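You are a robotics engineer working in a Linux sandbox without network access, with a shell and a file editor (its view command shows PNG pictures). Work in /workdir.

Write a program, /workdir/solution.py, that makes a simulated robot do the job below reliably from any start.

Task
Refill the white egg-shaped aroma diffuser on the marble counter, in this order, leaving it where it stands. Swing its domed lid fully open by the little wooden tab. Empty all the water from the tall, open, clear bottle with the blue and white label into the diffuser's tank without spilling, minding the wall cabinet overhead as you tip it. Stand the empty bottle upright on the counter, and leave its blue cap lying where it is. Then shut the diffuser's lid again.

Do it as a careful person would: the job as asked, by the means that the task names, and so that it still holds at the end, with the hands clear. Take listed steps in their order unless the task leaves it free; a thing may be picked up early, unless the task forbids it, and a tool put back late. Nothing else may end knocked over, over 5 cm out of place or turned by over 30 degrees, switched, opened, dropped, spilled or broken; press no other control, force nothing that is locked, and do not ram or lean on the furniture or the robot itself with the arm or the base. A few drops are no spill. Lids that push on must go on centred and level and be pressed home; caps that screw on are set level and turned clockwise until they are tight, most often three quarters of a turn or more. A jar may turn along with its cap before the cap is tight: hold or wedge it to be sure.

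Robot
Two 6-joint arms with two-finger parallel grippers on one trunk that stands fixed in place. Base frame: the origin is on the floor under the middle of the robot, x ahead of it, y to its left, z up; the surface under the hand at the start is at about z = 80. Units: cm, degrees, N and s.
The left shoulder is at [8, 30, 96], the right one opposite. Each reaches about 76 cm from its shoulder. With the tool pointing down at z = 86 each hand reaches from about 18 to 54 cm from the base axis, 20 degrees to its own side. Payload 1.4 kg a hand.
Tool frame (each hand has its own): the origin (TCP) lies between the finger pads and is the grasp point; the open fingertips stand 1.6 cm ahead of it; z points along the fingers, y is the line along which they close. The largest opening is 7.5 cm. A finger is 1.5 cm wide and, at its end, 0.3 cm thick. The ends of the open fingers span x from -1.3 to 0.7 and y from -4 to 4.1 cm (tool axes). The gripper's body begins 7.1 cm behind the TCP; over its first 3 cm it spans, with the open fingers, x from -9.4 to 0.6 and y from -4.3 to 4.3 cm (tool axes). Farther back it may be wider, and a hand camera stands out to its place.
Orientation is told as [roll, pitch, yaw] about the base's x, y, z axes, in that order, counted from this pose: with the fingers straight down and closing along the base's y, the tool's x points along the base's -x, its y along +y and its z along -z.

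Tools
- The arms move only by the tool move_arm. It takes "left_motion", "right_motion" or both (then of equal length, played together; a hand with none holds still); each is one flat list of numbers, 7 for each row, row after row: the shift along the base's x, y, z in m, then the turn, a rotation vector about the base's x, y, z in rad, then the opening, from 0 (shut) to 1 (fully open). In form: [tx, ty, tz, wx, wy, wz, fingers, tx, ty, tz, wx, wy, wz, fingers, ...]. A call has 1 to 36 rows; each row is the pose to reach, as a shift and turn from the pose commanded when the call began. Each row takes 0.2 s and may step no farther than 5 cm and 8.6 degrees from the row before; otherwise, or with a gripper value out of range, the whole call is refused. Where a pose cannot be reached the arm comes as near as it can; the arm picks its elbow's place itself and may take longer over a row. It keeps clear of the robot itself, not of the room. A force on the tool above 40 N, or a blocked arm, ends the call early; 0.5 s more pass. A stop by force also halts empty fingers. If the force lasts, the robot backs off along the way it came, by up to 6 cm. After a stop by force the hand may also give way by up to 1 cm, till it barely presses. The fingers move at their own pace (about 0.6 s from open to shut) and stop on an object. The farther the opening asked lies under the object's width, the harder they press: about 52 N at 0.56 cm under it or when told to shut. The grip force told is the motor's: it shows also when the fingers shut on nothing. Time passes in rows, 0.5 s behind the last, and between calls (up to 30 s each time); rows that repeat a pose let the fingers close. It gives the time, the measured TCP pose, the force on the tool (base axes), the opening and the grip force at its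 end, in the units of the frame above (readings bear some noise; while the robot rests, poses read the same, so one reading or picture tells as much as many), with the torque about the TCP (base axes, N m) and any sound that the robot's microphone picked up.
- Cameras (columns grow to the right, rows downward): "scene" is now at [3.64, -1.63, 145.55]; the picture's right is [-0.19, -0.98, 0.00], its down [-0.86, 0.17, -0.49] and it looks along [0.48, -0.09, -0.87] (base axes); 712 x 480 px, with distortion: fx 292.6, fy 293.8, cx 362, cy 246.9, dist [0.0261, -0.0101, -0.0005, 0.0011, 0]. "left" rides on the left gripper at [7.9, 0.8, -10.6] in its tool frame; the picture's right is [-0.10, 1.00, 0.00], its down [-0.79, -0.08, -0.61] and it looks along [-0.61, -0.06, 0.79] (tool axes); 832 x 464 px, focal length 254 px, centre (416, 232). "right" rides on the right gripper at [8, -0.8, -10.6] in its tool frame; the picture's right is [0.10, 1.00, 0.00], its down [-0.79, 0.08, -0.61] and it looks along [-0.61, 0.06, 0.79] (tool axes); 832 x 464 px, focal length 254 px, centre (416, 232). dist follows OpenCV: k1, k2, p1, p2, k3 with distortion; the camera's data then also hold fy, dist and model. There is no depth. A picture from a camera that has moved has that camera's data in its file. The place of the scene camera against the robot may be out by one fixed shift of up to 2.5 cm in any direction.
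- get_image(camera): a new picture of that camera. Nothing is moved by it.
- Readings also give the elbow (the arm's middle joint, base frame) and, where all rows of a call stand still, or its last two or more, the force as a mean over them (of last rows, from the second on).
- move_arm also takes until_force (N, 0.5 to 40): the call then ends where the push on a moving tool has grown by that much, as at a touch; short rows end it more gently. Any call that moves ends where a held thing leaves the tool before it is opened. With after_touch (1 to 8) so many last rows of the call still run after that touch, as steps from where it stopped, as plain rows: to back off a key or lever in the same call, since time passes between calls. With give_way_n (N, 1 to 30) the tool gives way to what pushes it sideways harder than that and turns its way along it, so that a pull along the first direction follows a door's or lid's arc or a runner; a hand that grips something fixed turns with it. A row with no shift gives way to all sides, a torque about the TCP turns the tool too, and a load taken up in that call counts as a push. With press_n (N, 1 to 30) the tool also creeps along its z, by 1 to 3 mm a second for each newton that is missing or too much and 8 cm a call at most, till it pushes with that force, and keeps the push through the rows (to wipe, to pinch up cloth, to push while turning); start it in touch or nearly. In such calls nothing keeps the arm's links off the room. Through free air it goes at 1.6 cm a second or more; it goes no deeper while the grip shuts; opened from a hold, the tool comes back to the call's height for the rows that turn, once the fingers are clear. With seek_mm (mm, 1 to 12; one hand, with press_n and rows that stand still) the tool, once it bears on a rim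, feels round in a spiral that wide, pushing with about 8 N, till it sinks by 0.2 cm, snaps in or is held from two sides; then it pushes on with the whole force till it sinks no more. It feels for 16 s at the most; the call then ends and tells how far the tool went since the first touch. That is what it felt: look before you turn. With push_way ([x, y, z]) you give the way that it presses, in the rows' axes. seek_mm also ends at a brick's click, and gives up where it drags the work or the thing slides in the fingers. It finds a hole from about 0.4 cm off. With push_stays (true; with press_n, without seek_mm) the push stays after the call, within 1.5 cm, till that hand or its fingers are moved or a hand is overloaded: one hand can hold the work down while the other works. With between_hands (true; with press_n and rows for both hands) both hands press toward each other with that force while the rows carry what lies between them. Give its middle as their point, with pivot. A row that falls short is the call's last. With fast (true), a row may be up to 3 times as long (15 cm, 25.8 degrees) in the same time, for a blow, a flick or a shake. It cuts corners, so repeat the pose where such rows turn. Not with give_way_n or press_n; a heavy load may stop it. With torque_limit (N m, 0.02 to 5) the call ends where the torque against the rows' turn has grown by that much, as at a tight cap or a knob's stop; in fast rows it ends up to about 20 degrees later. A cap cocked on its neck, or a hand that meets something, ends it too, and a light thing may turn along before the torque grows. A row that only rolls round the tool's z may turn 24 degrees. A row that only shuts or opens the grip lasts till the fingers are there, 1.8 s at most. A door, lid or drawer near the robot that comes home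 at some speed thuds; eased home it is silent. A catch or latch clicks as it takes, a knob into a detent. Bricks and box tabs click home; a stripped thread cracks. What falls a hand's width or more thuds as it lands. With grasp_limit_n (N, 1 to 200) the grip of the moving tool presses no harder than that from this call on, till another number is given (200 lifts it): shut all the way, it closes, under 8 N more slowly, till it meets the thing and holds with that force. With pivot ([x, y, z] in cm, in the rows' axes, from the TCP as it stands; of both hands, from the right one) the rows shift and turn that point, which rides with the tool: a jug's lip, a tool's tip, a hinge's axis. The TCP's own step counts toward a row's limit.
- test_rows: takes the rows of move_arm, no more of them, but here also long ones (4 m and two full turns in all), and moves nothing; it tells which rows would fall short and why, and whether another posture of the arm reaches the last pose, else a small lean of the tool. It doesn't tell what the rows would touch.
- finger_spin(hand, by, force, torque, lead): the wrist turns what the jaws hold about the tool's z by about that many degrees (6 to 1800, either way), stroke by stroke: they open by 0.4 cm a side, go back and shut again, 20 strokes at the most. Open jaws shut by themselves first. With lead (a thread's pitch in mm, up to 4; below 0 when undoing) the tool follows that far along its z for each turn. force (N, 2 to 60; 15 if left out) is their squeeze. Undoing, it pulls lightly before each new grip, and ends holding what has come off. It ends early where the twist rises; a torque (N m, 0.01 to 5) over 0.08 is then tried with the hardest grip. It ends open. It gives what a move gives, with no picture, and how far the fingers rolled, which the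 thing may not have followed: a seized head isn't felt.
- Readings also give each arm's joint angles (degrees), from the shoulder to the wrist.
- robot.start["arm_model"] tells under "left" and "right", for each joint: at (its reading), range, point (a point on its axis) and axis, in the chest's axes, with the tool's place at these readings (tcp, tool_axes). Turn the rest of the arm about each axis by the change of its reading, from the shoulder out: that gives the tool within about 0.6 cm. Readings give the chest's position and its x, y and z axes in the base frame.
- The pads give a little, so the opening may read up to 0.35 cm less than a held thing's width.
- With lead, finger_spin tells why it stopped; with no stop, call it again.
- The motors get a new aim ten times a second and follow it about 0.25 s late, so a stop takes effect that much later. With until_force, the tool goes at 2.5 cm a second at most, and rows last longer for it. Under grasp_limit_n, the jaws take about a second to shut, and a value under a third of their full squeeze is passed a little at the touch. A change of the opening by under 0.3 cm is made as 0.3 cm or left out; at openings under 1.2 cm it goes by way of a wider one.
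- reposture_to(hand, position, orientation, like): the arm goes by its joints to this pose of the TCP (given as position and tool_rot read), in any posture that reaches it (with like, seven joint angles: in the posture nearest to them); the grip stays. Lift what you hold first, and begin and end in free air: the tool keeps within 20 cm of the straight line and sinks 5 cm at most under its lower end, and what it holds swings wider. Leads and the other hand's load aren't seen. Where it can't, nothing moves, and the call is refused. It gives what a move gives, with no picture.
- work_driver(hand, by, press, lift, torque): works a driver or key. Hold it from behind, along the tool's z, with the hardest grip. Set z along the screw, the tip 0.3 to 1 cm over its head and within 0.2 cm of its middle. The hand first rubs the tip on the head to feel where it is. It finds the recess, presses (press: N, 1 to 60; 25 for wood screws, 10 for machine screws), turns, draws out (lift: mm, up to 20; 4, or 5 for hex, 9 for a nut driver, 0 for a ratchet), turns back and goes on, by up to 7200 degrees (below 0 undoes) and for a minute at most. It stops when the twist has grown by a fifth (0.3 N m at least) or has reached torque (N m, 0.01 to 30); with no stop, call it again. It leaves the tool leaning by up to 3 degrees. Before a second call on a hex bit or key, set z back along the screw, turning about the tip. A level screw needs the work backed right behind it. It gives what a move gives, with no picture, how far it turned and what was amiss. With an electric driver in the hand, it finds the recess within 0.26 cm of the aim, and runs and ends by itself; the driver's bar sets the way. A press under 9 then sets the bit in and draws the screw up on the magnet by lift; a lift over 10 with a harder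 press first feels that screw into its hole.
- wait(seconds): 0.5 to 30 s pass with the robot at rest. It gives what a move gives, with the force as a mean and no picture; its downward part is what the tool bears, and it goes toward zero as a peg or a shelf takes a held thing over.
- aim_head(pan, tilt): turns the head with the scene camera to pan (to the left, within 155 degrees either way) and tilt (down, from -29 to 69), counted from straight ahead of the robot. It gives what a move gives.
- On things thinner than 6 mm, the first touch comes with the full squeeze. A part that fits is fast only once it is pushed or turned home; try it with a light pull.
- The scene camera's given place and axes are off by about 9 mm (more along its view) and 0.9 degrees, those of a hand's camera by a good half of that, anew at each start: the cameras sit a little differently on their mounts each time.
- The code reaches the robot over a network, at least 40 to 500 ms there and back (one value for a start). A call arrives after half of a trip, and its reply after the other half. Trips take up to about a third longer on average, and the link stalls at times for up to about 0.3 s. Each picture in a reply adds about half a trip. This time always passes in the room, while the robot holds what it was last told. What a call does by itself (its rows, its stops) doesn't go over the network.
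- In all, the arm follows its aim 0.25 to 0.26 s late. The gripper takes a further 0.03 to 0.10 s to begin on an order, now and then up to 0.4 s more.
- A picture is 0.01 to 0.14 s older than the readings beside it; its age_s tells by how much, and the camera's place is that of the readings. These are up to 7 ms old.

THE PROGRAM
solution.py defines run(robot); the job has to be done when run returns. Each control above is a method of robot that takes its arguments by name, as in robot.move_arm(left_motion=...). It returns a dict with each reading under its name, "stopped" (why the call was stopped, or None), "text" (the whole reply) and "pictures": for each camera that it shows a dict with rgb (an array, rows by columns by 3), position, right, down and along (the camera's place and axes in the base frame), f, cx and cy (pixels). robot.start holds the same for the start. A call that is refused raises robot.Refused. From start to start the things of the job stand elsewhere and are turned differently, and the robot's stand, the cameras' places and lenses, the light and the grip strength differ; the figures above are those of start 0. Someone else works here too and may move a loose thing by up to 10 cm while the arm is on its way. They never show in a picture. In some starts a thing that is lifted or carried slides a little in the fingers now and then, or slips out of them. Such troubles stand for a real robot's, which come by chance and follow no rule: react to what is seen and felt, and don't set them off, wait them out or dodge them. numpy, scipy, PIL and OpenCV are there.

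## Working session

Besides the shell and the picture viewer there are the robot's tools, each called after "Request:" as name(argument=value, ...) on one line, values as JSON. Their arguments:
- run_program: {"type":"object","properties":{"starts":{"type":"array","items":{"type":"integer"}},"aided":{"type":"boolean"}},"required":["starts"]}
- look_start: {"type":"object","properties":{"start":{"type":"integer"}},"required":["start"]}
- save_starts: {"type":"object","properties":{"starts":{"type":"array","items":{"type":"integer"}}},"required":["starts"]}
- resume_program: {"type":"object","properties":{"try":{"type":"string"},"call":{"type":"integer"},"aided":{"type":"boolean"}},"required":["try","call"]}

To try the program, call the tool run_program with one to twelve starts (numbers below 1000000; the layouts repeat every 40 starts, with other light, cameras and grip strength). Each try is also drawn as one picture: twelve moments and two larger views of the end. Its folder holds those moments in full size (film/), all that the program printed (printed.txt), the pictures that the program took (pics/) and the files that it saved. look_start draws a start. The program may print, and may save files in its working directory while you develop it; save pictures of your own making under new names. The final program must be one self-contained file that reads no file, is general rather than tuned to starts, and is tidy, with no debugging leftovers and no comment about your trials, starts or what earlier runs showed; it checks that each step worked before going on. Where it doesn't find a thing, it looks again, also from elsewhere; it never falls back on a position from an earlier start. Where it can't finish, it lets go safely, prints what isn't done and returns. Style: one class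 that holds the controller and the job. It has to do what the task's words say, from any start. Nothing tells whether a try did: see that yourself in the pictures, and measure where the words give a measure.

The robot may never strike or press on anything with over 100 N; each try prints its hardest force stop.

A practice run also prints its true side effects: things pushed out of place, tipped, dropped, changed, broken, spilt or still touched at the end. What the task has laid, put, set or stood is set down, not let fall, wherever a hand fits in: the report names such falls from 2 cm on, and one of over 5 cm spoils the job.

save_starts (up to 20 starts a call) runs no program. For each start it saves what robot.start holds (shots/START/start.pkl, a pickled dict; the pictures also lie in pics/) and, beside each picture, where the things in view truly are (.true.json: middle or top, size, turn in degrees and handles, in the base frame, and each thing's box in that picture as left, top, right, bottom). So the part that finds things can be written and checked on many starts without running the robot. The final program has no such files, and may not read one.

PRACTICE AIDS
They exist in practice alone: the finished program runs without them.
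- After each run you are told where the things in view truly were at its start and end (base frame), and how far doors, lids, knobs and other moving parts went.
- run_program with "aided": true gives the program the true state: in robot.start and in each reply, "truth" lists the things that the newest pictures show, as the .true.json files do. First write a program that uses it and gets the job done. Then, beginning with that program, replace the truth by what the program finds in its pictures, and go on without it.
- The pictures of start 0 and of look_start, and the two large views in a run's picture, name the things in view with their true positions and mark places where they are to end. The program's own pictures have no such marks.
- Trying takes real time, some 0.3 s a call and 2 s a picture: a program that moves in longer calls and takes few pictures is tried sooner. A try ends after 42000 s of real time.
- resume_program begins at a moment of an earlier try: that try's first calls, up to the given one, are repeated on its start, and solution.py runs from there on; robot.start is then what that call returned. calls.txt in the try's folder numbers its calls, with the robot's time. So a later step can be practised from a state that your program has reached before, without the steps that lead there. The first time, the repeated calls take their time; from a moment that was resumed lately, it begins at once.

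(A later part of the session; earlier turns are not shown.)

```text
truly, at the end (base frame, cm): aroma diffuser lid middle [55.7, -7.3, 92.0], turned to -0.0 degrees (shut 0.0, open 105.0); distilled water bottle middle [41.2, -8.5, 89.4], turned 15.0 degrees; aroma diffuser middle [55.6, -7.3, 85.5], turned 101.0 degrees; dressing counter top [29.0, 73.5, 80.0], turned -90.0 degrees; body lotion bottle pump middle [44.2, -41.4, 99.7], slid to -0.0 (shut 0.0, open 1.4); body lotion bottle middle [45.0, -41.5, 88.7], turned -100.0 degrees; distilled water bottle cap middle [28.0, -15.0, 80.8], turned 90.0 degrees; straightener arm middle [40.2, 11.5, 85.1], turned to 9.0 degrees (shut 0.0, open 9.0); hair straightener middle [42.3, 11.5, 82.1], turned -90.0 degrees; heat mat middle [42.0, 11.5, 80.2], turned -90.0 degrees; hair dryer middle [53.5, 46.5, 83.4], turned -99.0 degrees; make-up brush middle [59.8, -41.7, 87.4], turned -169.0 degrees; make-up brush middle [61.0, -37.7, 88.4], turned 85.0 degrees; straightener key middle [53.0, 11.5, 84.1], slid to -0.0 (shut 0.0, open 0.3); hair spray can cap middle [65.0, -28.5, 100.0], turned -95.0 degrees; hair dryer switch middle [55.7, 50.6, 85.1], turned to -0.0 degrees (shut 0.0, open 50.0)
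truly, parts that move: aroma diffuser lid turns from 0 (shut) to 105 (open) degrees: -0 at the start, -0 to 105 on the way, -0 at the end; body lotion bottle pump slides from 0 (shut) to 14 (open) mm: -0 at the start, -0 to -0 on the way, -0 at the end; straightener arm turns from 0 (shut) to 9 (open) degrees: 9 at the start, 9 to 9 on the way, 9 at the end; straightener key slides from 0 (shut) to 3 (open) mm: -0 at the start, -0 to -0 on the way, -0 at the end; pegs drawer slides from 0 (shut) to 390 (open) mm: 0 at the start, 0 to 0 on the way, 0 at the end; face cloths drawer slides from 0 (shut) to 390 (open) mm: 0 at the start, 0 to 0 on the way, 0 at the end; hair dryer switch turns from 0 (shut) to 50 (open) degrees: -0 at the start, -0 to -0 on the way, -0 at the end; aroma diffuser key slides from 0 (shut) to 3 (open) mm: -0 at the start, -0 to -0 on the way, -0 at the end
The diffuser is refilled and shut, and the bottle stands on the counter.

start 140: the program ran to its end; ended at 237 s after 175 calls; force stops 0; side effects: none; picture: runs/038_start140/film.png
truly, at the start (base frame, cm): aroma diffuser lid middle [67.1, -7.6, 92.0], turned to -0.0 degrees (shut 0.0, open 105.0); distilled water bottle middle [51.7, -7.9, 89.4], turned 133.0 degrees; aroma diffuser middle [67.1, -7.5, 85.5], turned -12.0 degrees; distilled water bottle cap middle [33.0, -20.0, 80.8], turned 90.0 degrees; body lotion bottle middle [50.0, -46.5, 88.7], turned -100.0 degrees; hair dryer middle [58.5, 41.5, 83.4], turned -99.0 degrees; straightener arm middle [45.2, 6.5, 85.1], turned to 9.0 degrees (shut 0.0, open 9.0); pegs drawer middle [47.0, -31.5, 63.9], slid to 0.0 (shut 0.0, open 39.0); heat mat middle [47.0, 6.5, 80.2], turned -90.0 degrees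; hair straightener middle [47.3, 6.5, 82.1], turned -90.0 degrees; face cloths drawer middle [47.0, 18.5, 63.9], slid to 0.0 (shut 0.0, open 39.0); make-up brush middle [66.0, -42.7, 88.4], turned 85.0 degrees; make-up brush middle [64.8, -46.7, 87.4], turned -169.0 degrees; hair dryer cord middle [68.2, 37.1, 82.2]; straightener key middle [58.0, 6.5, 84.1], slid to -0.0 (shut 0.0, open 0.3); hair spray can middle [70.0, -33.5, 89.8], turned -95.0 degrees
truly, at the end (base frame, cm): aroma diffuser lid middle [67.1, -7.5, 92.0], turned to -0.0 degrees (shut 0.0, open 105.0); distilled water bottle middle [51.7, -11.0, 89.4], turned 124.0 degrees; aroma diffuser middle [67.1, -7.4, 85.5], turned -13.0 degrees; dressing counter top [34.0, 68.5, 80.0], turned -90.0 degrees; distilled water bottle cap middle [33.0, -20.0, 80.8], turned 90.0 degrees; body lotion bottle pump middle [49.2, -46.4, 99.7], slid to -0.0 (shut 0.0, open 1.4); body lotion bottle middle [50.0, -46.5, 88.7], turned -100.0 degrees; straightener arm middle [45.2, 6.5, 85.1], turned to 9.0 degrees (shut 0.0, open 9.0); hair dryer middle [58.5, 41.5, 83.4], turned -99.0 degrees; heat mat middle [47.0, 6.5, 80.2], turned -90.0 degrees; hair straightener middle [47.3, 6.5, 82.1], turned -90.0 degrees; hair towel middle [35.2, 63.3, 80.3], its own corners [[27.3, 73.6, 80.3], [26.7, 53.9, 80.3], [42.5, 53.2, 80.3], [43.2, 72.8, 80.3]], 100% lying open; hair dryer switch middle [60.7, 45.6, 85.1], turned to -0.0 degrees (shut 0.0, open 50.0); make-up brush middle [66.0, -42.7, 88.4], turned 85.0 degrees; make-up brush middle [64.8, -46.7, 87.4], turned -169.0 degrees; hair spray can cap middle [70.0, -33.5, 100.0], turned -95.0 degrees
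truly, parts that move: aroma diffuser lid turns from 0 (shut) to 105 (open) degrees: -0 at the start, -0 to 105 on the way, -0 at the end; straightener arm turns from 0 (shut) to 9 (open) degrees: 9 at the start, 9 to 9 on the way, 9 at the end; pegs drawer slides from 0 (shut) to 390 (open) mm: 0 at the start, 0 to 0 on the way, 0 at the end; face cloths drawer slides from 0 (shut) to 390 (open) mm: 0 at the start, 0 to 0 on the way, 0 at the end; straightener key slides from 0 (shut) to 3 (open) mm: -0 at the start, -0 to -0 on the way, -0 at the end; body lotion bottle pump slides from 0 (shut) to 14 (open) mm: -0 at the start, -0 to -0 on the way, -0 at the end; hair dryer switch turns from 0 (shut) to 50 (open) degrees: -0 at the start, -0 to -0 on the way, -0 at the end; aroma diffuser key slides from 0 (shut) to 3 (open) mm: -0 at the start, -0 to -0 on the way, -0 at the end
The diffuser is refilled and shut, and the bottle stands on the counter.

start 144: the program ran to its end; ended at 285 s after 205 calls; force stops 0; side effects: none; picture: runs/038_start144/film.png
truly, at the start (base frame, cm): aroma diffuser lid middle [64.5, -11.4, 92.0], turned to -0.0 degrees (shut 0.0, open 105.0); distilled water bottle middle [42.6, -17.9, 89.4], turned 126.0 degrees; aroma diffuser middle [64.4, -11.3, 85.5], turned 50.0 degrees; body lotion bottle middle [45.0, -46.5, 88.7], turned -100.0 degrees; distilled water bottle cap middle [28.0, -20.0, 80.8], turned 90.0 degrees; hair dryer middle [53.5, 41.5, 83.4], turned -99.0 degrees; hair dryer switch middle [55.7, 45.6, 85.1], turned to -0.0 degrees (shut 0.0, open 50.0); straightener arm middle [40.2, 6.5, 85.1], turned to 9.0 degrees (shut 0.0, open 9.0); hair straightener middle [42.3, 6.5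, 82.1], turned -90.0 degrees; make-up brush middle [61.0, -42.7, 88.4], turned 85.0 degrees; pegs drawer middle [42.0, -31.5, 63.9], slid to 0.0 (shut 0.0, open 39.0); heat mat middle [42.0, 6.5, 80.2], turned -90.0 degrees; hair dryer cord middle [63.2, 37.1, 82.2]; hair spray can middle [65.0, -33.5, 89.8], turned -95.0 degrees; make-up brush middle [59.8, -46.7, 87.4], turned -169.0 degrees; brush pot middle [61.0, -45.5, 84.8], turned 90.0 degrees
truly, at the end (base frame, cm): aroma diffuser lid middle [64.8, -11.3, 92.0], turned to -0.0 degrees (shut 0.0, open 105.0); distilled water bottle middle [42.7, -24.0, 89.4], turned 119.0 degrees; aroma diffuser middle [64.7, -11.2, 85.5], turned 53.0 degrees; distilled water bottle cap middle [28.0, -20.0, 80.8], turned 90.0 degrees; body lotion bottle pump middle [44.2, -46.4, 99.7], slid to -0.0 (shut 0.0, open 1.4); straightener arm middle [40.2, 6.5, 85.1], turned to 9.0 degrees (shut 0.0, open 9.0); body lotion bottle middle [45.0, -46.5, 88.7], turned -100.0 degrees; hair straightener middle [42.3, 6.5, 82.1], turned -90.0 degrees; heat mat middle [42.0, 6.5, 80.2], turned -90.0 degrees; hair dryer middle [53.5, 41.5, 83.4], turned -99.0 degrees; hair spray can cap middle [65.0, -33.5, 100.0], turned -95.0 degrees; straightener key middle [53.0, 6.5, 84.1], slid to -0.0 (shut 0.0, open 0.3); hair dryer switch middle [55.7, 45.6, 85.1], turned to -0.0 degrees (shut 0.0, open 50.0); make-up brush middle [61.0, -42.7, 88.4], turned 85.0 degrees; make-up brush middle [59.8, -46.7, 87.4], turned -169.0 degrees; hair spray can middle [65.0, -33.5, 89.8], turned -95.0 degrees
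truly, parts that move: aroma diffuser lid turns from 0 (shut) to 105 (open) degrees: -0 at the start, -0 to 105 on the way, -0 at the end; hair dryer switch turns from 0 (shut) to 50 (open) degrees: -0 at the start, -0 to -0 on the way, -0 at the end; straightener arm turns from 0 (shut) to 9 (open) degrees: 9 at the start, 9 to 9 on the way, 9 at the end; pegs drawer slides from 0 (shut) to 390 (open) mm: 0 at the start, 0 to 0 on the way, 0 at the end; straightener key slides from 0 (shut) to 3 (open) mm: -0 at the start, -0 to -0 on the way, -0 at the end; face cloths drawer slides from 0 (shut) to 390 (open) mm: 0 at the start, 0 to 0 on the way, 0 at the end; body lotion bottle pump slides from 0 (shut) to 14 (open) mm: -0 at the start, -0 to -0 on the way, -0 at the end; aroma diffuser key slides from 0 (shut) to 3 (open) mm: -0 at the start, -0 to -0 on the way, -0 at the end
Setback: the fingertips came off the lid.
The diffuser is refilled and shut, and the bottle stands on the counter.

start 147: the program ran to its end; ended at 322 s after 252 calls; force stops 0; side effects: none; picture: runs/038_start147/film.png
truly, at the start (base frame, cm): aroma diffuser lid middle [59.7, -18.1, 92.2], turned to -0.0 degrees (shut 0.0, open 105.0); distilled water bottle middle [29.8, -9.9, 89.4], turned 47.0 degrees; aroma diffuser middle [59.3, -18.2, 85.7], turned 101.0 degrees; distilled water bottle cap middle [33.0, -20.0, 80.8], turned 90.0 degrees; body lotion bottle middle [50.0, -46.5, 88.7], turned -100.0 degrees; hair dryer middle [58.5, 41.5, 83.4], turned -99.0 degrees; straightener arm middle [45.2, 6.5, 85.1], turned to 9.0 degrees (shut 0.0, open 9.0); heat mat middle [47.0, 6.5, 80.2], turned -90.0 degrees; pegs drawer middle [47.0, -31.5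, 63.9], slid to 0.0 (shut 0.0, open 39.0); hair straightener middle [47.3, 6.5, 82.1], turned -90.0 degrees; face cloths drawer middle [47.0, 18.5, 63.9], slid to 0.0 (shut 0.0, open 39.0); make-up brush middle [66.0, -42.7, 88.4], turned 85.0 degrees; make-up brush middle [64.8, -46.7, 87.4], turned -169.0 degrees; straightener key middle [58.0, 6.5, 84.1], slid to -0.0 (shut 0.0, open 0.3); hair dryer cord middle [68.2, 37.1, 82.2]; hair spray can middle [70.0, -33.5, 89.8], turned -95.0 degrees
truly, at the end (base frame, cm): aroma diffuser lid middle [59.8, -18.3, 92.2], turned to -0.0 degrees (shut 0.0, open 105.0); distilled water bottle middle [30.2, -9.9, 89.4], turned 36.0 degrees; aroma diffuser middle [59.3, -18.3, 85.8], turned 101.0 degrees; distilled water bottle cap middle [33.0, -20.0, 80.8], turned 90.0 degrees; body lotion bottle pump middle [49.2, -46.4, 99.7], slid to -0.0 (shut 0.0, open 1.4); straightener arm middle [45.2, 6.5, 85.1], turned to 9.0 degrees (shut 0.0, open 9.0); body lotion bottle middle [50.0, -46.5, 88.7], turned -100.0 degrees; heat mat middle [47.0, 6.5, 80.2], turned -90.0 degrees; hair straightener middle [47.3, 6.5, 82.1], turned -90.0 degrees; hair dryer middle [58.5, 41.5, 83.4], turned -99.0 degrees; straightener key middle [58.0, 6.5, 84.1], slid to -0.0 (shut 0.0, open 0.3)
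truly, parts that move: aroma diffuser lid turns from 0 (shut) to 105 (open) degrees: -0 at the start, -0 to 102.3 on the way, -0 at the end; straightener arm turns from 0 (shut) to 9 (open) degrees: 9 at the start, 9 to 9 on the way, 9 at the end; pegs drawer slides from 0 (shut) to 390 (open) mm: 0 at the start, 0 to 0 on the way, 0 at the end; face cloths drawer slides from 0 (shut) to 390 (open) mm: 0 at the start, 0 to 0 on the way, 0 at the end; straightener key slides from 0 (shut) to 3 (open) mm: -0 at the start, -0 to -0 on the way, -0 at the end; body lotion bottle pump slides from 0 (shut) to 14 (open) mm: -0 at the start, -0 to -0 on the way, -0 at the end; hair dryer switch turns from 0 (shut) to 50 (open) degrees: -0 at the start, -0 to -0 on the way, -0 at the end
Setback: the fingertips came off the lid.
The diffuser is refilled and shut, and the bottle stands on the counter.

start 148: the program ran to its end; ended at 248 s after 186 calls; force stops 0; side effects: none; picture: runs/038_start148/film.png
truly, at the start (base frame, cm): aroma diffuser lid middle [66.8, -7.6, 92.0], turned to -0.0 degrees (shut 0.0, open 105.0); distilled water bottle middle [35.4, -15.4, 89.4], turned 74.0 degrees; aroma diffuser middle [66.8, -7.7, 85.5], turned 163.0 degrees; body lotion bottle middle [45.0, -41.5, 88.7], turned -100.0 degrees; body lotion bottle pump middle [44.2, -41.4, 99.7], slid to -0.0 (shut 0.0, open 1.4); straightener arm middle [40.2, 11.5, 85.1], turned to 9.0 degrees (shut 0.0, open 9.0); hair straightener middle [42.3, 11.5, 82.1], turned -90.0 degrees; heat mat middle [42.0, 11.5, 80.2], turned -90.0 degrees; distilled water bottle cap middle [28.0, -15.0, 80.8], turned 90.0 degrees; hair dryer middle [53.5, 46.5, 83.4], turned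 -99.0 degrees; make-up brush middle [59.8, -41.7, 87.4], turned -169.0 degrees; make-up brush middle [61.0, -37.7, 88.4], turned 85.0 degrees; straightener key middle [53.0, 11.5, 84.1], slid to -0.0 (shut 0.0, open 0.3); brush pot middle [61.0, -40.5, 84.8], turned 90.0 degrees; pegs drawer middle [42.0, -26.5, 63.9], slid to 0.0 (shut 0.0, open 39.0); hair spray can middle [65.0, -28.5, 89.8], turned -95.0 degrees
truly, at the end (base frame, cm): aroma diffuser lid middle [67.0, -7.6, 92.0], turned to -0.0 degrees (shut 0.0, open 105.0); distilled water bottle middle [35.6, -15.3, 89.4], turned 80.0 degrees; aroma diffuser middle [66.9, -7.7, 85.5], turned 161.0 degrees; dressing counter top [29.0, 73.5, 80.0], turned -90.0 degrees; body lotion bottle pump middle [44.2, -41.4, 99.7], slid to -0.0 (shut 0.0, open 1.4); body lotion bottle middle [45.0, -41.5, 88.7], turned -100.0 degrees; distilled water bottle cap middle [28.0, -15.0, 80.8], turned 90.0 degrees; straightener arm middle [40.2, 11.5, 85.1], turned to 9.0 degrees (shut 0.0, open 9.0); hair straightener middle [42.3, 11.5, 82.1], turned -90.0 degrees; heat mat middle [42.0, 11.5, 80.2], turned -90.0 degrees; hair dryer middle [53.5, 46.5, 83.4], turned -99.0 degrees; make-up brush middle [59.8, -41.7, 87.4], turned -169.0 degrees; make-up brush middle [61.0, -37.7, 88.4], turned 85.0 degrees; straightener key middle [53.0, 11.5, 84.1], slid to -0.0 (shut 0.0, open 0.3); hair spray can cap middle [65.0, -28.5, 100.0], turned -95.0 degrees; hair dryer switch middle [55.7, 50.6, 85.1], turned to -0.0 degrees (shut 0.0, open 50.0)
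truly, parts that move: aroma diffuser lid turns from 0 (shut) to 105 (open) degrees: -0 at the start, -0 to 105 on the way, -0 at the end; body lotion bottle pump slides from 0 (shut) to 14 (open) mm: -0 at the start, -0 to -0 on the way, -0 at the end; straightener arm turns from 0 (shut) to 9 (open) degrees: 9 at the start, 9 to 9 on the way, 9 at the end; straightener key slides from 0 (shut) to 3 (open) mm: -0 at the start, -0 to -0 on the way, -0 at the end; pegs drawer slides from 0 (shut) to 390 (open) mm: 0 at the start, 0 to 0 on the way, 0 at the end; face cloths drawer slides from 0 (shut) to 390 (open) mm: 0 at the start, 0 to 0 on the way, 0 at the end; hair dryer switch turns from 0 (shut) to 50 (open) degrees: -0 at the start, -0 to -0 on the way, -0 at the end; aroma diffuser key slides from 0 (shut) to 3 (open) mm: -0 at the start, -0 to -0 on the way, -0 at the end
The diffuser is refilled and shut, and the bottle stands on the counter.

start 153: the program ran to its end; ended at 264 s after 187 calls; force stops 0; side effects: none; picture: runs/038_start153/film.png
truly, at the start (base frame, cm): aroma diffuser lid middle [63.5, -10.2, 92.0], turned to -0.0 degrees (shut 0.0, open 105.0); distilled water bottle middle [39.6, -14.1, 89.4], turned -131.0 degrees; aroma diffuser middle [63.4, -10.2, 85.5], turned 103.0 degrees; body lotion bottle middle [45.0, -41.5, 88.7], turned -100.0 degrees; body lotion bottle pump middle [44.2, -41.4, 99.7], slid to -0.0 (shut 0.0, open 1.4); straightener arm middle [40.2, 11.5, 85.1], turned to 9.0 degrees (shut 0.0, open 9.0); distilled water bottle cap middle [28.0, -15.0, 80.8], turned 90.0 degrees; hair straightener middle [42.3, 11.5, 82.1], turned -90.0 degrees; heat mat middle [42.0, 11.5,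 80.2], turned -90.0 degrees; hair dryer middle [53.5, 46.5, 83.4], turned -99.0 degrees; make-up brush middle [59.8, -41.7, 87.4], turned -169.0 degrees; make-up brush middle [61.0, -37.7, 88.4], turned 85.0 degrees; straightener key middle [53.0, 11.5, 84.1], slid to -0.0 (shut 0.0, open 0.3); brush pot middle [61.0, -40.5, 84.8], turned 90.0 degrees; pegs drawer middle [42.0, -26.5, 63.9], slid to 0.0 (shut 0.0, open 39.0); hair spray can middle [65.0, -28.5, 89.8], turned -95.0 degrees
truly, at the end (base frame, cm): aroma diffuser lid middle [63.0, -10.1, 92.0], turned to -0.0 degrees (shut 0.0, open 105.0); distilled water bottle middle [39.6, -14.1, 89.4], turned -123.0 degrees; aroma diffuser middle [62.9, -10.2, 85.5], turned 111.0 degrees; body lotion bottle pump middle [44.2, -41.4, 99.7], slid to -0.0 (shut 0.0, open 1.4); body lotion bottle middle [45.0, -41.5, 88.7], turned -100.0 degrees; distilled water bottle cap middle [28.0, -15.0, 80.8], turned 90.0 degrees; straightener arm middle [40.2, 11.5, 85.1], turned to 9.0 degrees (shut 0.0, open 9.0); hair straightener middle [42.3, 11.5, 82.1], turned -90.0 degrees; heat mat middle [42.0, 11.5, 80.2], turned -90.0 degrees; hair dryer middle [53.5, 46.5, 83.4], turned -99.0 degrees; make-up brush middle [59.8, -41.7, 87.4], turned -169.0 degrees; make-up brush middle [61.0, -37.7, 88.4], turned 85.0 degrees; straightener key middle [53.0, 11.5, 84.1], slid to -0.0 (shut 0.0, open 0.3); hair spray can cap middle [65.0, -28.5, 100.0], turned -95.0 degrees; hair dryer switch middle [55.7, 50.6, 85.1], turned to -0.0 degrees (shut 0.0, open 50.0); brush pot middle [61.0, -40.5, 84.8], turned 90.0 degrees
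truly, parts that move: aroma diffuser lid turns from 0 (shut) to 105 (open) degrees: -0 at the start, -0 to 105 on the way, -0 at the end; body lotion bottle pump slides from 0 (shut) to 14 (open) mm: -0 at the start, -0 to -0 on the way, -0 at the end; straightener arm turns from 0 (shut) to 9 (open) degrees: 9 at the start, 9 to 9 on the way, 9 at the end; straightener key slides from 0 (shut) to 3 (open) mm: -0 at the start, -0 to -0 on the way, -0 at the end; pegs drawer slides from 0 (shut) to 390 (open) mm: 0 at the start, 0 to 0 on the way, 0 at the end; face cloths drawer slides from 0 (shut) to 390 (open) mm: 0 at the start, 0 to 0 on the way, 0 at the end; hair dryer switch turns from 0 (shut) to 50 (open) degrees: -0 at the start, -0 to -0 on the way, -0 at the end; aroma diffuser key slides from 0 (shut) to 3 (open) mm: -0 at the start, -0 to -0 on the way, -0 at the end
The diffuser is refilled and shut, and the bottle stands on the counter.

start 161: the program ran to its end; ended at 230 s after 189 calls; force stops 0; side effects: none; picture: runs/038_start161/film.png
truly, at the start (base frame, cm): aroma diffuser lid middle [68.7, -16.0, 92.0], turned to -0.0 degrees (shut 0.0, open 105.0); distilled water bottle middle [47.4, -13.7, 89.4], turned 29.0 degrees; aroma diffuser middle [68.6, -16.1, 85.5], turned 156.0 degrees; hair dryer middle [53.5, 36.5, 83.4], turned -99.0 degrees; distilled water bottle cap middle [28.0, -25.0, 80.8], turned 90.0 degrees; body lotion bottle middle [45.0, -51.5, 88.7], turned -100.0 degrees; hair dryer cord middle [63.2, 32.1, 82.2]; pegs drawer middle [42.0, -36.5, 63.9], slid to 0.0 (shut 0.0, open 39.0); hair spray can middle [65.0, -38.5, 89.8], turned -95.0 degrees; make-up brush middle [61.0, -47.7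, 88.4], turned 85.0 degrees; straightener arm middle [40.2, 1.5, 85.1], turned to 9.0 degrees (shut 0.0, open 9.0); make-up brush middle [59.8, -51.7, 87.4], turned -169.0 degrees; hair spray can cap middle [65.0, -38.5, 100.0], turned -95.0 degrees; hair straightener middle [42.3, 1.5, 82.1], turned -90.0 degrees; face cloths drawer middle [42.0, 13.5, 63.9], slid to 0.0 (shut 0.0, open 39.0); heat mat middle [42.0, 1.5, 80.2], turned -90.0 degrees
truly, at the end (base frame, cm): aroma diffuser lid middle [68.2, -16.6, 92.0], turned to -0.0 degrees (shut 0.0, open 105.0); distilled water bottle middle [44.7, -10.4, 89.4], turned 29.0 degrees; aroma diffuser middle [68.2, -16.7, 85.5], turned 164.0 degrees; dressing counter top [29.0, 63.5, 80.0], turned -90.0 degrees; distilled water bottle cap middle [28.0, -25.0, 80.8], turned 90.0 degrees; body lotion bottle pump middle [44.2, -51.4, 99.7], slid to -0.0 (shut 0.0, open 1.4); hair dryer middle [53.5, 36.5, 83.4], turned -99.0 degrees; body lotion bottle middle [45.0, -51.5, 88.7], turned -100.0 degrees; hair towel middle [30.2, 58.3, 80.3], its own corners [[22.3, 68.6, 80.3], [21.7, 48.9, 80.3], [37.5, 48.2, 80.3], [38.2, 67.8, 80.3]], 100% lying open; hair dryer switch middle [55.7, 40.6, 85.1], turned to -0.0 degrees (shut 0.0, open 50.0); straightener arm middle [40.2, 1.5, 85.1], turned to 9.0 degrees (shut 0.0, open 9.0); hair spray can cap middle [65.0, -38.5, 100.0], turned -95.0 degrees; make-up brush middle [61.0, -47.7, 88.4], turned 85.0 degrees; hair straightener middle [42.3, 1.5, 82.1], turned -90.0 degrees; heat mat middle [42.0, 1.5, 80.2], turned -90.0 degrees; make-up brush middle [59.8, -51.7, 87.4], turned -169.0 degrees
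truly, parts that move: aroma diffuser lid turns from 0 (shut) to 105 (open) degrees: -0 at the start, -0 to 102.5 on the way, -0 at the end; pegs drawer slides from 0 (shut) to 390 (open) mm: 0 at the start, 0 to 0 on the way, 0 at the end; straightener arm turns from 0 (shut) to 9 (open) degrees: 9 at the start, 9 to 9 on the way, 9 at the end; face cloths drawer slides from 0 (shut) to 390 (open) mm: 0 at the start, 0 to 0 on the way, 0 at the end; straightener key slides from 0 (shut) to 3 (open) mm: -0 at the start, -0 to -0 on the way, -0 at the end; body lotion bottle pump slides from 0 (shut) to 14 (open) mm: -0 at the start, -0 to -0 on the way, -0 at the end; hair dryer switch turns from 0 (shut) to 50 (open) degrees: -0 at the start, -0 to -0 on the way, -0 at the end; aroma diffuser key slides from 0 (shut) to 3 (open) mm: -0 at the start, -0 to -0 on the way, -0 at the end
The diffuser is refilled and shut, and the bottle stands on the counter.

start 167: the program ran to its end; ended at 273 s after 192 calls; force stops 0; side effects: none; picture: runs/038_start167/film.png
truly, at the start (base frame, cm): aroma diffuser lid middle [67.6, -10.1, 92.0], turned to -0.0 degrees (shut 0.0, open 105.0); distilled water bottle middle [47.9, 0.1, 89.4], turned 67.0 degrees; aroma diffuser middle [67.6, -10.0, 85.5], turned -6.0 degrees; body lotion bottle middle [45.0, -41.5, 88.7], turned -100.0 degrees; body lotion bottle pump middle [44.2, -41.4, 99.7], slid to -0.0 (shut 0.0, open 1.4); straightener arm middle [40.2, 11.5, 85.1], turned to 9.0 degrees (shut 0.0, open 9.0); hair straightener middle [42.3, 11.5, 82.1], turned -90.0 degrees; heat mat middle [42.0, 11.5, 80.2], turned -90.0 degrees; distilled water bottle cap middle [28.0, -15.0, 80.8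], turned 90.0 degrees; hair dryer middle [53.5, 46.5, 83.4], turned -99.0 degrees; make-up brush middle [59.8, -41.7, 87.4], turned -169.0 degrees; straightener key middle [53.0, 11.5, 84.1], slid to -0.0 (shut 0.0, open 0.3); brush pot middle [61.0, -40.5, 84.8], turned 90.0 degrees; pegs drawer middle [42.0, -26.5, 63.9], slid to 0.0 (shut 0.0, open 39.0); hair spray can middle [65.0, -28.5, 89.8], turned -95.0 degrees; face cloths drawer middle [42.0, 23.5, 63.9], slid to 0.0 (shut 0.0, open 39.0)
truly, at the end (base frame, cm): aroma diffuser lid middle [67.6, -9.9, 92.0], turned to -0.0 degrees (shut 0.0, open 105.0); distilled water bottle middle [47.9, -17.6, 89.4], turned 44.0 degrees; aroma diffuser middle [67.6, -9.8, 85.5], turned -7.0 degrees; body lotion bottle pump middle [44.2, -41.4, 99.7], slid to -0.0 (shut 0.0, open 1.4); distilled water bottle cap middle [28.0, -15.0, 80.8], turned 90.0 degrees; straightener arm middle [40.2, 11.5, 85.1], turned to 9.0 degrees (shut 0.0, open 9.0); body lotion bottle middle [45.0, -41.5, 88.7], turned -100.0 degrees; hair straightener middle [42.3, 11.5, 82.1], turned -90.0 degrees; heat mat middle [42.0, 11.5, 80.2], turned -90.0 degrees; straightener key middle [53.0, 11.5, 84.1], slid to -0.0 (shut 0.0, open 0.3); hair spray can cap middle [65.0, -28.5, 100.0], turned -95.0 degrees; hair dryer middle [53.5, 46.5, 83.4], turned -99.0 degrees; make-up brush middle [61.0, -37.7, 88.4], turned 85.0 degrees; make-up brush middle [59.8, -41.7, 87.4], turned -169.0 degrees; hair spray can middle [65.0, -28.5, 89.8], turned -95.0 degrees; brush pot middle [61.0, -40.5, 84.8], turned 90.0 degrees
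truly, parts that move: aroma diffuser lid turns from 0 (shut) to 105 (open) degrees: -0 at the start, -0 to 105 on the way, -0 at the end; body lotion bottle pump slides from 0 (shut) to 14 (open) mm: -0 at the start, -0 to -0 on the way, -0 at the end; straightener arm turns from 0 (shut) to 9 (open) degrees: 9 at the start, 9 to 9 on the way, 9 at the end; straightener key slides from 0 (shut) to 3 (open) mm: -0 at the start, -0 to -0 on the way, -0 at the end; pegs drawer slides from 0 (shut) to 390 (open) mm: 0 at the start, 0 to 0 on the way, 0 at the end; face cloths drawer slides from 0 (shut) to 390 (open) mm: 0 at the start, 0 to 0 on the way, 0 at the end; hair dryer switch turns from 0 (shut) to 50 (open) degrees: -0 at the start, -0 to -0 on the way, -0 at the end; aroma diffuser key slides from 0 (shut) to 3 (open) mm: -0 at the start, -0 to -0 on the way, -0 at the end
Setback: row 6 steps farther than a row can; nothing moved.
The diffuser is refilled and shut, and the bottle stands on the counter.

start 171: the program ran to its end; ended at 261 s after 204 calls; force stops 0; side effects: none; picture: runs/038_start171/film.png
truly, at the start (base frame, cm): aroma diffuser lid middle [65.9, -13.8, 92.0], turned to -0.0 degrees (shut 0.0, open 105.0); distilled water bottle middle [36.1, -1.0, 89.4], turned 8.0 degrees; aroma diffuser middle [65.8, -13.9, 85.5], turned 126.0 degrees; body lotion bottle middle [45.0, -41.5, 88.7], turned -100.0 degrees; body lotion bottle pump middle [44.2, -41.4, 99.7], slid to -0.0 (shut 0.0, open 1.4); straightener arm middle [40.2, 11.5, 85.1], turned to 9.0 degrees (shut 0.0, open 9.0); hair straightener middle [42.3, 11.5, 82.1], turned -90.0 degrees; heat mat middle [42.0, 11.5, 80.2], turned -90.0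 degrees; distilled water bottle cap middle [28.0, -15.0, 80.8], turned 90.0 degrees; hair dryer middle [53.5, 46.5, 83.4], turned -99.0 degrees; make-up brush middle [59.8, -41.7, 87.4], turned -169.0 degrees; straightener key middle [53.0, 11.5, 84.1], slid to -0.0 (shut 0.0, open 0.3); brush pot middle [61.0, -40.5, 84.8], turned 90.0 degrees; pegs drawer middle [42.0, -26.5, 63.9], slid to 0.0 (shut 0.0, open 39.0); hair spray can middle [65.0, -28.5, 89.8], turned -95.0 degrees; face cloths drawer middle [42.0, 23.5, 63.9], slid to 0.0 (shut 0.0, open 39.0)
truly, at the end (base frame, cm): aroma diffuser lid middle [63.6, -14.2, 92.0], turned to -0.0 degrees (shut 0.0, open 105.0); distilled water bottle middle [36.2, -1.0, 89.4], turned 9.0 degrees; aroma diffuser middle [63.5, -14.2, 85.5], turned 113.0 degrees; body lotion bottle pump middle [44.2, -41.4, 99.7], slid to -0.0 (shut 0.0, open 1.4); body lotion bottle middle [45.0, -41.5, 88.7], turned -100.0 degrees; distilled water bottle cap middle [28.0, -15.0, 80.8], turned 90.0 degrees; straightener arm middle [40.2, 11.5, 85.1], turned to 9.0 degrees (shut 0.0, open 9.0); hair straightener middle [42.3, 11.5, 82.1], turned -90.0 degrees; heat mat middle [42.0, 11.5, 80.2], turned -90.0 degrees; hair dryer middle [53.5, 46.5, 83.4], turned -99.0 degrees; make-up brush middle [59.8, -41.7, 87.4], turned -169.0 degrees; make-up brush middle [61.0, -37.7, 88.4], turned 85.0 degrees; straightener key middle [53.0, 11.5, 84.1], slid to -0.0 (shut 0.0, open 0.3); hair spray can cap middle [65.0, -28.5, 100.0], turned -95.0 degrees; hair dryer switch middle [55.7, 50.6, 85.1], turned to -0.0 degrees (shut 0.0, open 50.0); brush pot middle [61.0, -40.5, 84.8], turned 90.0 degrees
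truly, parts that move: aroma diffuser lid turns from 0 (shut) to 105 (open) degrees: -0 at the start, -0 to 105 on the way, -0 at the end; body lotion bottle pump slides from 0 (shut) to 14 (open) mm: -0 at the start, -0 to -0 on the way, -0 at the end; straightener arm turns from 0 (shut) to 9 (open) degrees: 9 at the start, 9 to 9 on the way, 9 at the end; straightener key slides from 0 (shut) to 3 (open) mm: -0 at the start, -0 to -0 on the way, -0 at the end; pegs drawer slides from 0 (shut) to 390 (open) mm: 0 at the start, 0 to 0 on the way, 0 at the end; face cloths drawer slides from 0 (shut) to 390 (open) mm: 0 at the start, 0 to 0 on the way, 0 at the end; hair dryer switch turns from 0 (shut) to 50 (open) degrees: -0 at the start, -0 to -0 on the way, -0 at the end
The diffuser is refilled and shut, and the bottle stands on the counter.
```

```bash
cd /workdir; for s in 132 134 136 139 140 144 147 148 153 161 167 171; do cp -r runs/038_start$s keep/; done; ls runs/038_start134; grep -n -i "refus\|farther\|left the\|stopp" runs/038_start1{34,36,67}/calls.txt | cut -c1-300; cat dev/fc.py dev/cr.py dev/ds2.py
```

```text
calls.txt
film
film.png
pics
printed.txt
solution.py
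"calls of a final-build run with their pictures"
import sys,glob,json,os,numpy as np,cv2
sys.path.insert(0,'/workdir'); from mont import mont
def calls(run):
    d=f'/workdir/keep/{run}' if os.path.isdir(f'/workdir/keep/{run}/pics') else f'/workdir/runs/{run}'
    F=[f for f in sorted(glob.glob(d+'/pics/*.png'),key=lambda f:int(os.path.basename(f).split('_')[0])) if '/000_' not in f]; C={}
    for l in open(d+'/calls.txt'):
        w=l.split(); C[int(w[0])]=(float(w[1]),w[3],F.pop(0) if w[3]=='get_image' and F else None,' '.join(w[4:]))
    return C
if __name__=='__main__':
    C=calls(sys.argv[1])
    if len(sys.argv)==2:
        print(' '.join(('\n%d@%.0fs HEAD'%(i,t) if n=='aim_head' else '%d%s'%(i,os.path.basename(f).split('_')[1][0].upper()) if f else 'w' if n=='wait' else '.'+x) for i,(t,n,f,x) in C.items()))
    else:
        cs=list(map(int,sys.argv[2].split(',')))
        mont([((cv2.imread(C[c][2])/255.)**.8*255).astype('uint8') for c in cs],int(sys.argv[4]) if len(sys.argv)>4 else 2,'/workdir/v/a.png',float(sys.argv[3]),[str(c) for c in cs])
"cr.py run calls x,y,z half_cm cols: crops round a world point"
from fc import *
C=calls(sys.argv[1]); P=np.array(eval(sys.argv[3])); H=float(sys.argv[4]); ims=[];lab=[]; S=int(sys.argv[6]) if len(sys.argv)>6 else 400
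for c in map(int,sys.argv[2].split(',')):
    f=C[c][2]; p=json.load(open(f[:-3]+'json')); l=(P-p['position'])@np.column_stack([p['right'],p['down'],p['along']]); u=p['f']*l[:2]/l[2]+[p['cx'],p['cy']]; sc=S/2/(p['f']*H/np.linalg.norm(l))
    im=cv2.warpAffine(cv2.imread(f),np.array([[sc,0,S/2-u[0]*sc],[0,sc,S/2-u[1]*sc]]),(S,S),flags=cv2.INTER_CUBIC); ims.append(((im/255.)**.8*255).astype('uint8')); lab.append('%d %s'%(c,f.split('_')[-1][:-4]))
mont(ims,int(sys.argv[5]),'/workdir/v/a.png',1,lab)
"ds2.py runs: wet spots on the counter, seen from above, from the scene pictures before and after the pour"
from rf import *
import re,pickle
from lg import log
import core as m
def where(run):
    T=json.load(open(glob.glob('/workdir/shots/%d/pics/*scene.true.json'%(int(run.split('start')[1])%40))[0])); T=T if isinstance(T,list) else T['things']
    t=[t for t in T if t['name']=='aroma diffuser'][0]; return np.array(t['centre'])
def pair(run):
    if os.path.exists(f'/workdir/runs/{run}/log.pkl'):
        L=log(run); W=[i for i,(n,k,r) in enumerate(L) if n=='wait' and k['seconds']>1]; S=[i+1 for i,l in enumerate(L) if l[0]=='aim_head']; get=lambda k:L[k][2]['pictures']['scene']
    else:
        C=calls(run); W=[i for i,c in C.items() if c[1]=='wait'][1:]; S=[i+1 for i,c in C.items() if c[1]=='aim_head']; get=lambda k:pic(C[k][2])
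    return get(max(s for s in S if s<W[0])),get(min(s for s in S if s>W[-1]))
if __name__=='__main__':
  ims=[];lab=[]
  for run in sys.argv[1:]:
    D=where(run); G=m.grid(D[0]+np.linspace(14,-24,280),D[1]+np.linspace(19,-19,280),[80.])[:,:,0]
    A,B=(np.log(m.map_coordinates(p['rgb'].astype(np.float32)[...,0],m.DiffuserRefill.project(m.SimpleNamespace(picture=p),(np.array(p['position']),np.column_stack([p['right'],p['down'],p['along']])),G).transpose(2,0,1)[::-1],order=3).clip(0)+20) for p in pair(run))
    w=cv2.findTransformECC(A,B,np.eye(2,3,dtype=np.float32),cv2.MOTION_AFFINE,(3,30,1e-5),None,1)[1]; B=cv2.warpAffine(B,w,A.shape[::-1],flags=cv2.INTER_CUBIC|cv2.WARP_INVERSE_MAP,borderMode=cv2.BORDER_REPLICATE)
    d=cv2.GaussianBlur(B-A,(0,0),1.3); d-=np.median(d)
    ims.append(cv2.cvtColor(np.clip(d*1200+128,0,255).astype('uint8'),cv2.COLOR_GRAY2BGR)); lab.append(run[9:])
  mont(ims,6,'/workdir/v/a.png',1,lab)
```

View /workdir/runs/038_start134/film.png

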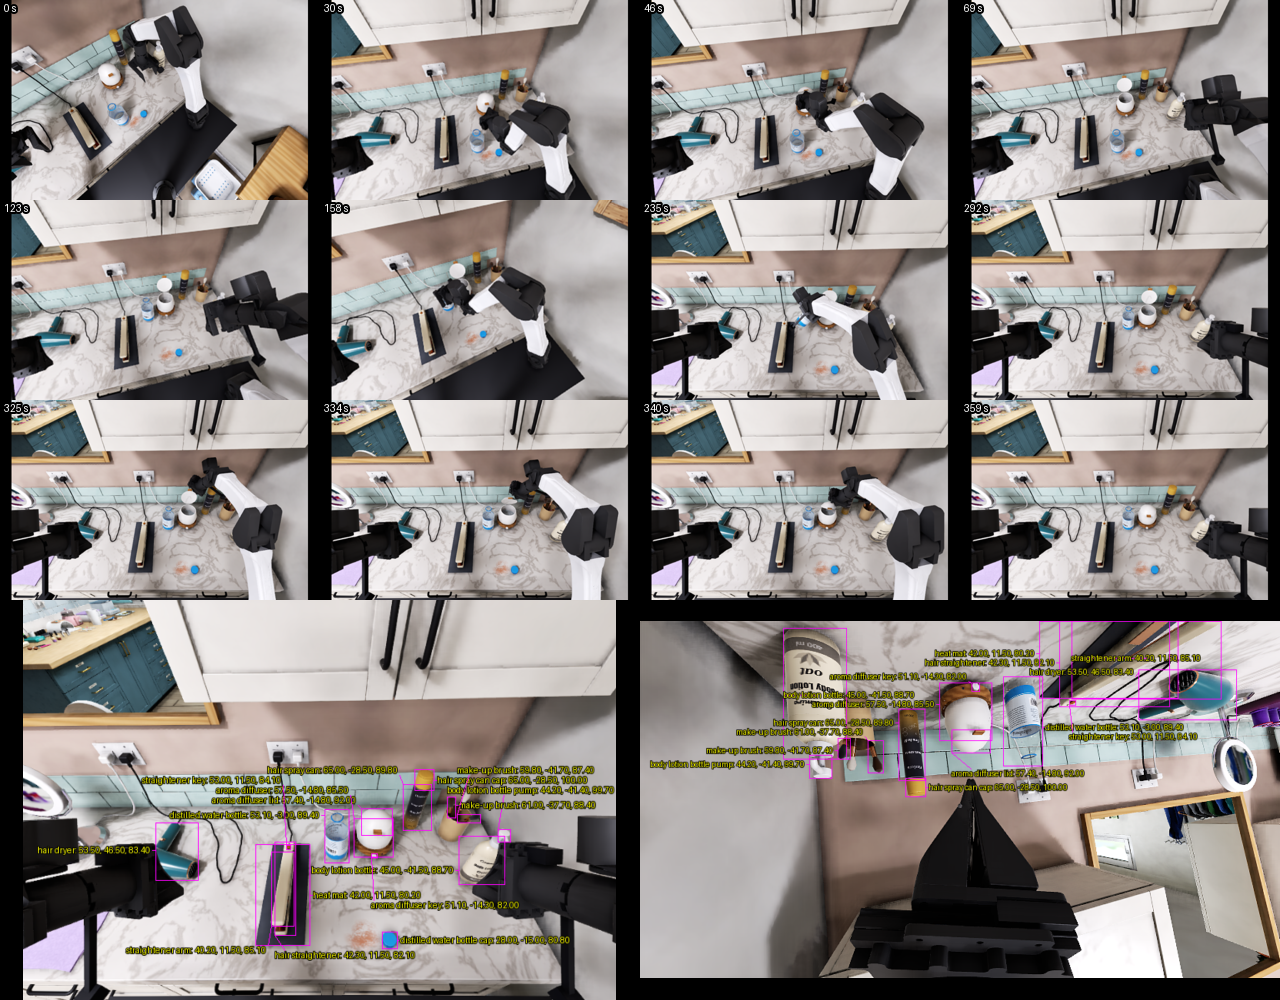

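```bash
cd /workdir/dev && export OMP_NUM_THREADS=1 && python fc.py 038_start134; python fc.py 038_start136; python fc.py 038_start167;  python fc.py 038_start171; head -3 ../runs/038_start134/calls.txt
```

```text
1@2s HEAD 2S . . . . . . 
9@15s HEAD 10S 11R 12L . 14S 15S . 17R . . . 21R . 23R . 25S 26R 27L . 29S 30R 31L . 33S 34R 35L . 37S 38R 39L . 41S 42R 43L . 45S 46R 47L . 49S 50R 51L . 53S 54R 55L . 57S 58R 59L . 61S 62R 63L . . . . 
68@69s HEAD 69S 70R 71L . . 74S . 76R . . 79R . . 82R . w 85R . . 88R 89R . . 92R 93R . . . . . . 
100@132s HEAD 101S 102R 103L . . 106S . 108R . . 111R . 113R . w 116R . . . . 121R 122R 123R . 125R . 127R . . . 131R . . . 
135@193s HEAD 136S 137R 138L . . 141S . 143R . 145R . 147R . w 150R . . . . 155R 156R . 158R 159R . 161R 162S . . 165R 166S . w 169R . . 172R . 174R . . . 178R . . . 182R . . 
185@292s HEAD 186S 187R 188L . 190S 191S . 193R . . . . 198R . . 201R . . . . 206R . 208S 209R 210L . 212S 213R 214L . 216S 217R 218L . 220S 221R 222L . 224S 225R 226L . 228S 229R 230L . 232S 233R 234L . 236S 237R 238L . 240S 241R 242L . 244S 245R 246L . . . . 
251@358s HEAD 252S 253R 254L

1@2s HEAD 2S . . . . . . 
9@17s HEAD 10S 11R 12L . 14S 15S . 17R . . . . 22R . 24R . . 27S 28R 29L . . 32S 33R 34L . . 37S 38R 39L . 41S 42R 43L . 45S 46R 47L . 49S 50R 51L . 53S 54R 55L . 57S 58R 59L . 61S 62R 63L . 65S 66R 67L . . . . 
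72@95s HEAD 73S 74R 75L . . 78S . 80R . . . . 85R . . 88R . w 91R . . 94R 95R . 97R 98R . 100R 101S . . 104R 105S . . 108R . 110R 111R . 113R 114S . 116R 117S . w 120R . . 123R . 125R . . 128R . . . 132R . . . 
136@236s HEAD 137S 138R 139L . 141S 142S 143R . 145R . . 148R . 150R . 152S 153R 154L . 156S 157R 158L . 160S 161R 162L . 164S 165R 166L . 168S 169R 170L . 172S 173R 174L . 176S 177R 178L . 180S 181R 182L . 184S 185R 186L . 188S 189R 190L . . . . 
195@306s HEAD 196S 197R 198L

1@2s HEAD 2S . . . . . . 
9@16s HEAD 10S 11R 12L . 14S 15S . 17R . 19R . 21R . 23S 24R 25L . . 28S 29R 30L . . 33S 34R 35L . 37S 38R 39L . 41S 42R 43L . 45S 46R 47L . 49S 50R 51L . 53S 54R 55L . 57S 58R 59L . 61S 62R 63L . . . . 
68@80s HEAD 69S 70R 71L . . 74S . 76R . 78R . 80R . w 83R . . 86R 87R . 89R 90R . 92R 93S . . 96R 97S . 99R . 101R 102R . 104R 105S . . 108R 109S . w 112R . . 115R . 117R . . 120R . . . 124R . . . 
128@211s HEAD 129S 130R 131L . 133S 134R 135S . 137R . . . 141R . 143R . 145S 146R 147L . 149S 150R 151L . 153S 154R 155L . 157S 158R 159L . 161S 162R 163L . 165S 166R 167L . 169S 170R 171L . 173S 174R 175L . 177S 178R 179L . 181S 182R 183L . . . . 
188@272s HEAD 189S 190R 191L

1@2s HEAD 2S . . . . . . 
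9@15s HEAD 10S 11R 12L . . 15S 16S . 18R 19S 20L . . . . 25R 26S 27L . . . . 32R 33S 34L . . . . 39R 40S 41L . . 44S 45R 46L . 48S 49R 50L . 52S 53R 54L . 56S 57R 58L . 60S 61R 62L . 64S 65R 66L . 68S 69R 70L . 72S 73R 74L . 76S 77R 78L . 80S 81R 82L . . . . . 
88@92s HEAD 89S 90R 91L . . 94S . 96R . . . . 101R . 103R . w 106R . . . 110R 111R . 113R 114R . 116R 117S 118L . . . 122R 123S . . . w 128R . . 131R . 133R . . 136R . . . 140R . . 
143@210s HEAD 144S 145R 146L . 148S 149S . 151R . . 154R . 156R . 158S 159R 160L . 162S 163R 164L . 166S 167R 168L . 170S 171R 172L . 174S 175R 176L . 178S 179R 180L . 182S 183R 184L . 186S 187R 188L . 190S 191R 192L . 194S 195R 196L . . . . 
201@261s HEAD 202S 203R 204L
1 1.7 s aim_head
2 1.8 s get_image
3 3.9 s move_arm
```

```bash
cd /workdir/dev && export OMP_NUM_THREADS=1 && python fc.py 038_start134 85,88,92,93,101,102,116,121,123,150,155,169 0.5 3; sed -n 84,100p ../runs/038_start134/calls.txt | tr '\n' ';'; cat rf.py
```

```text
84 92.4 s wait;85 92.5 s get_image;86 95.2 s move_arm;87 96.6 s move_arm;88 96.7 s get_image;89 97.0 s get_image;90 107.7 s move_arm;91 109.3 s move_arm;92 109.3 s get_image;93 110.5 s get_image;94 113.2 s move_arm;95 114.8 s move_arm;96 117.5 s move_arm;97 122.5 s move_arm;98 128.5 s move_arm;99 130.4 s move_arm;100 131.6 s aim_head;"replay a final-build run from its pictures alone"
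from fc import *
from rep import load,End
np.set_printoptions(precision=2,suppress=True,linewidth=170)
def pic(f):
    p=json.load(open(f[:-3]+'json')); p['rgb']=np.ascontiguousarray(cv2.imread(f)[...,::-1]); p['position']=np.array(p['position']); return p
class Ghost:
    Refused=type('Refused',(Exception,),{})
    def __init__(s,m,run,upto=1e9):
        s.m=m; s.C=calls(run); s.P=[i for i,c in s.C.items() if c[2]]; s.i=0; s.upto=upto; s.T={}; s.j=None; s.hook=None; s.err={}
        d=os.path.dirname(s.C[s.P[0]][2]); s.q={h:s.joints(h,d+f'/000_{h}.png') for h in m.HANDS}; s.w={h:7.5 for h in m.HANDS}; s.start=s.rep()
    def joints(s,h,f):
        m=s.m; p=json.load(open(f[:-3]+'json')); A=m.Rotation.from_matrix(np.column_stack([p['right'],p['down'],p['along']])@m.CAMERA_AXES[h].T).as_matrix()
        return m.inverse(h,p['position']-A@TOLD[h],A)
    def rep(s):
        m=s.m; r=dict(stopped=None,text='')
        for h in m.HANDS:
            a=m.forward(h,s.q[h]); r.update({h+'_position':a.tcp,h+'_tool_rot':m.Rotation.from_matrix(a.axes@m.TOOL_DOWN).as_euler('xyz',degrees=True),h+'_joint angles':np.insert(s.q[h]/m.DEG,2,0),h+'_gripper_width':s.w[h]})
        return r
    def wait(s,**k): return s.rep()
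    aim_head=wait
    def move_arm(s,**k):
        m=s.m; h='left' if 'left_motion' in k else 'right'; R=np.reshape(k[h+'_motion'],(-1,7)); a=m.forward(h,s.j.command[h])
        s.rows=m.inverse(h,a.tcp+100*R[:,:3],m.turn(R[:,3:6])@a.axes)
        for q in s.rows: s.q[h]=np.clip(s.q[h],q-s.j.sag[h]-m.friction(q),q-s.j.sag[h]+m.friction(q))
        s.w[h]=6.6 if 'grasp_limit_n' in k or s.j.holder==h else 7.5*R[-1,6]
        if s.hook: s.hook('move',h)
        return s.rep()
    def get_image(s,camera):
        if not s.P or s.P[0]>s.upto: raise End
        while camera not in s.C[s.P[0]][2].split('/')[-1]:
            back=[k for k in range(s.i,0,-1) if all(s.C[n][2] for n in range(k,s.i+1)) and camera in s.C[k][2].split('/')[-1]]
            if back: s.j.say('REUSED',back[0]); return dict(pictures={camera:pic(s.C[back[0]][2])})
            s.j.say('SKIPPED',s.P.pop(0))
        s.i=k=s.P.pop(0)
        while k in s.C and s.C[k][2]:
            for h in s.m.HANDS:
                if h in s.C[k][2].split('/')[-1]:
                    q=s.joints(h,s.C[k][2])
                    if np.abs(q-s.q[h]).max()>1e-3: s.err[h]=s.m.forward(h,q).tcp-s.m.forward(h,s.q[h]).tcp
                    s.q[h]=s.j.joints[h]=q
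            k+=1
        if s.hook: s.hook('pic',camera)
        return dict(pictures={camera:pic(s.C[s.i][2])})
import core
TOLD=core.CAMERA_PLACE
def replay(run,upto,hook=None,build='/workdir/dev033.py',note=None):
    m=load(build); g=Ghost(m,run,upto); j=g.j=m.Dev(g); j.log=[]; g.hook=hook and (lambda *a:hook(m,g,j,*a))
    if note: j.hook=lambda *a:note(m,g,j,*a)
    try: j.refill()
    except End: pass
    return m,g,j
if __name__=='__main__':
    def note(m,g,j,tag,*a):
        if tag in('survey','close in','behind','lifted','pour','stood'):
            j.say('   D',j.get('diffuser')/[1,1,1,m.DEG,m.DEG,m.DEG],'mountR',j.get('right mount')/[1,1,1,m.DEG,m.DEG,m.DEG],'jR',(j.get('right joints')/m.DEG).round(1),'lag',{h[0]:e.round(1).tolist() for h,e in g.err.items()}); g.err={}
    m,g,j=replay(sys.argv[1],int(sys.argv[2]),note=note)
    print('\n'.join(l.replace('None ','') for l in j.log if int(l[1:l.index(']')])>=int(sys.argv[3]) and ' push ' not in l))
```

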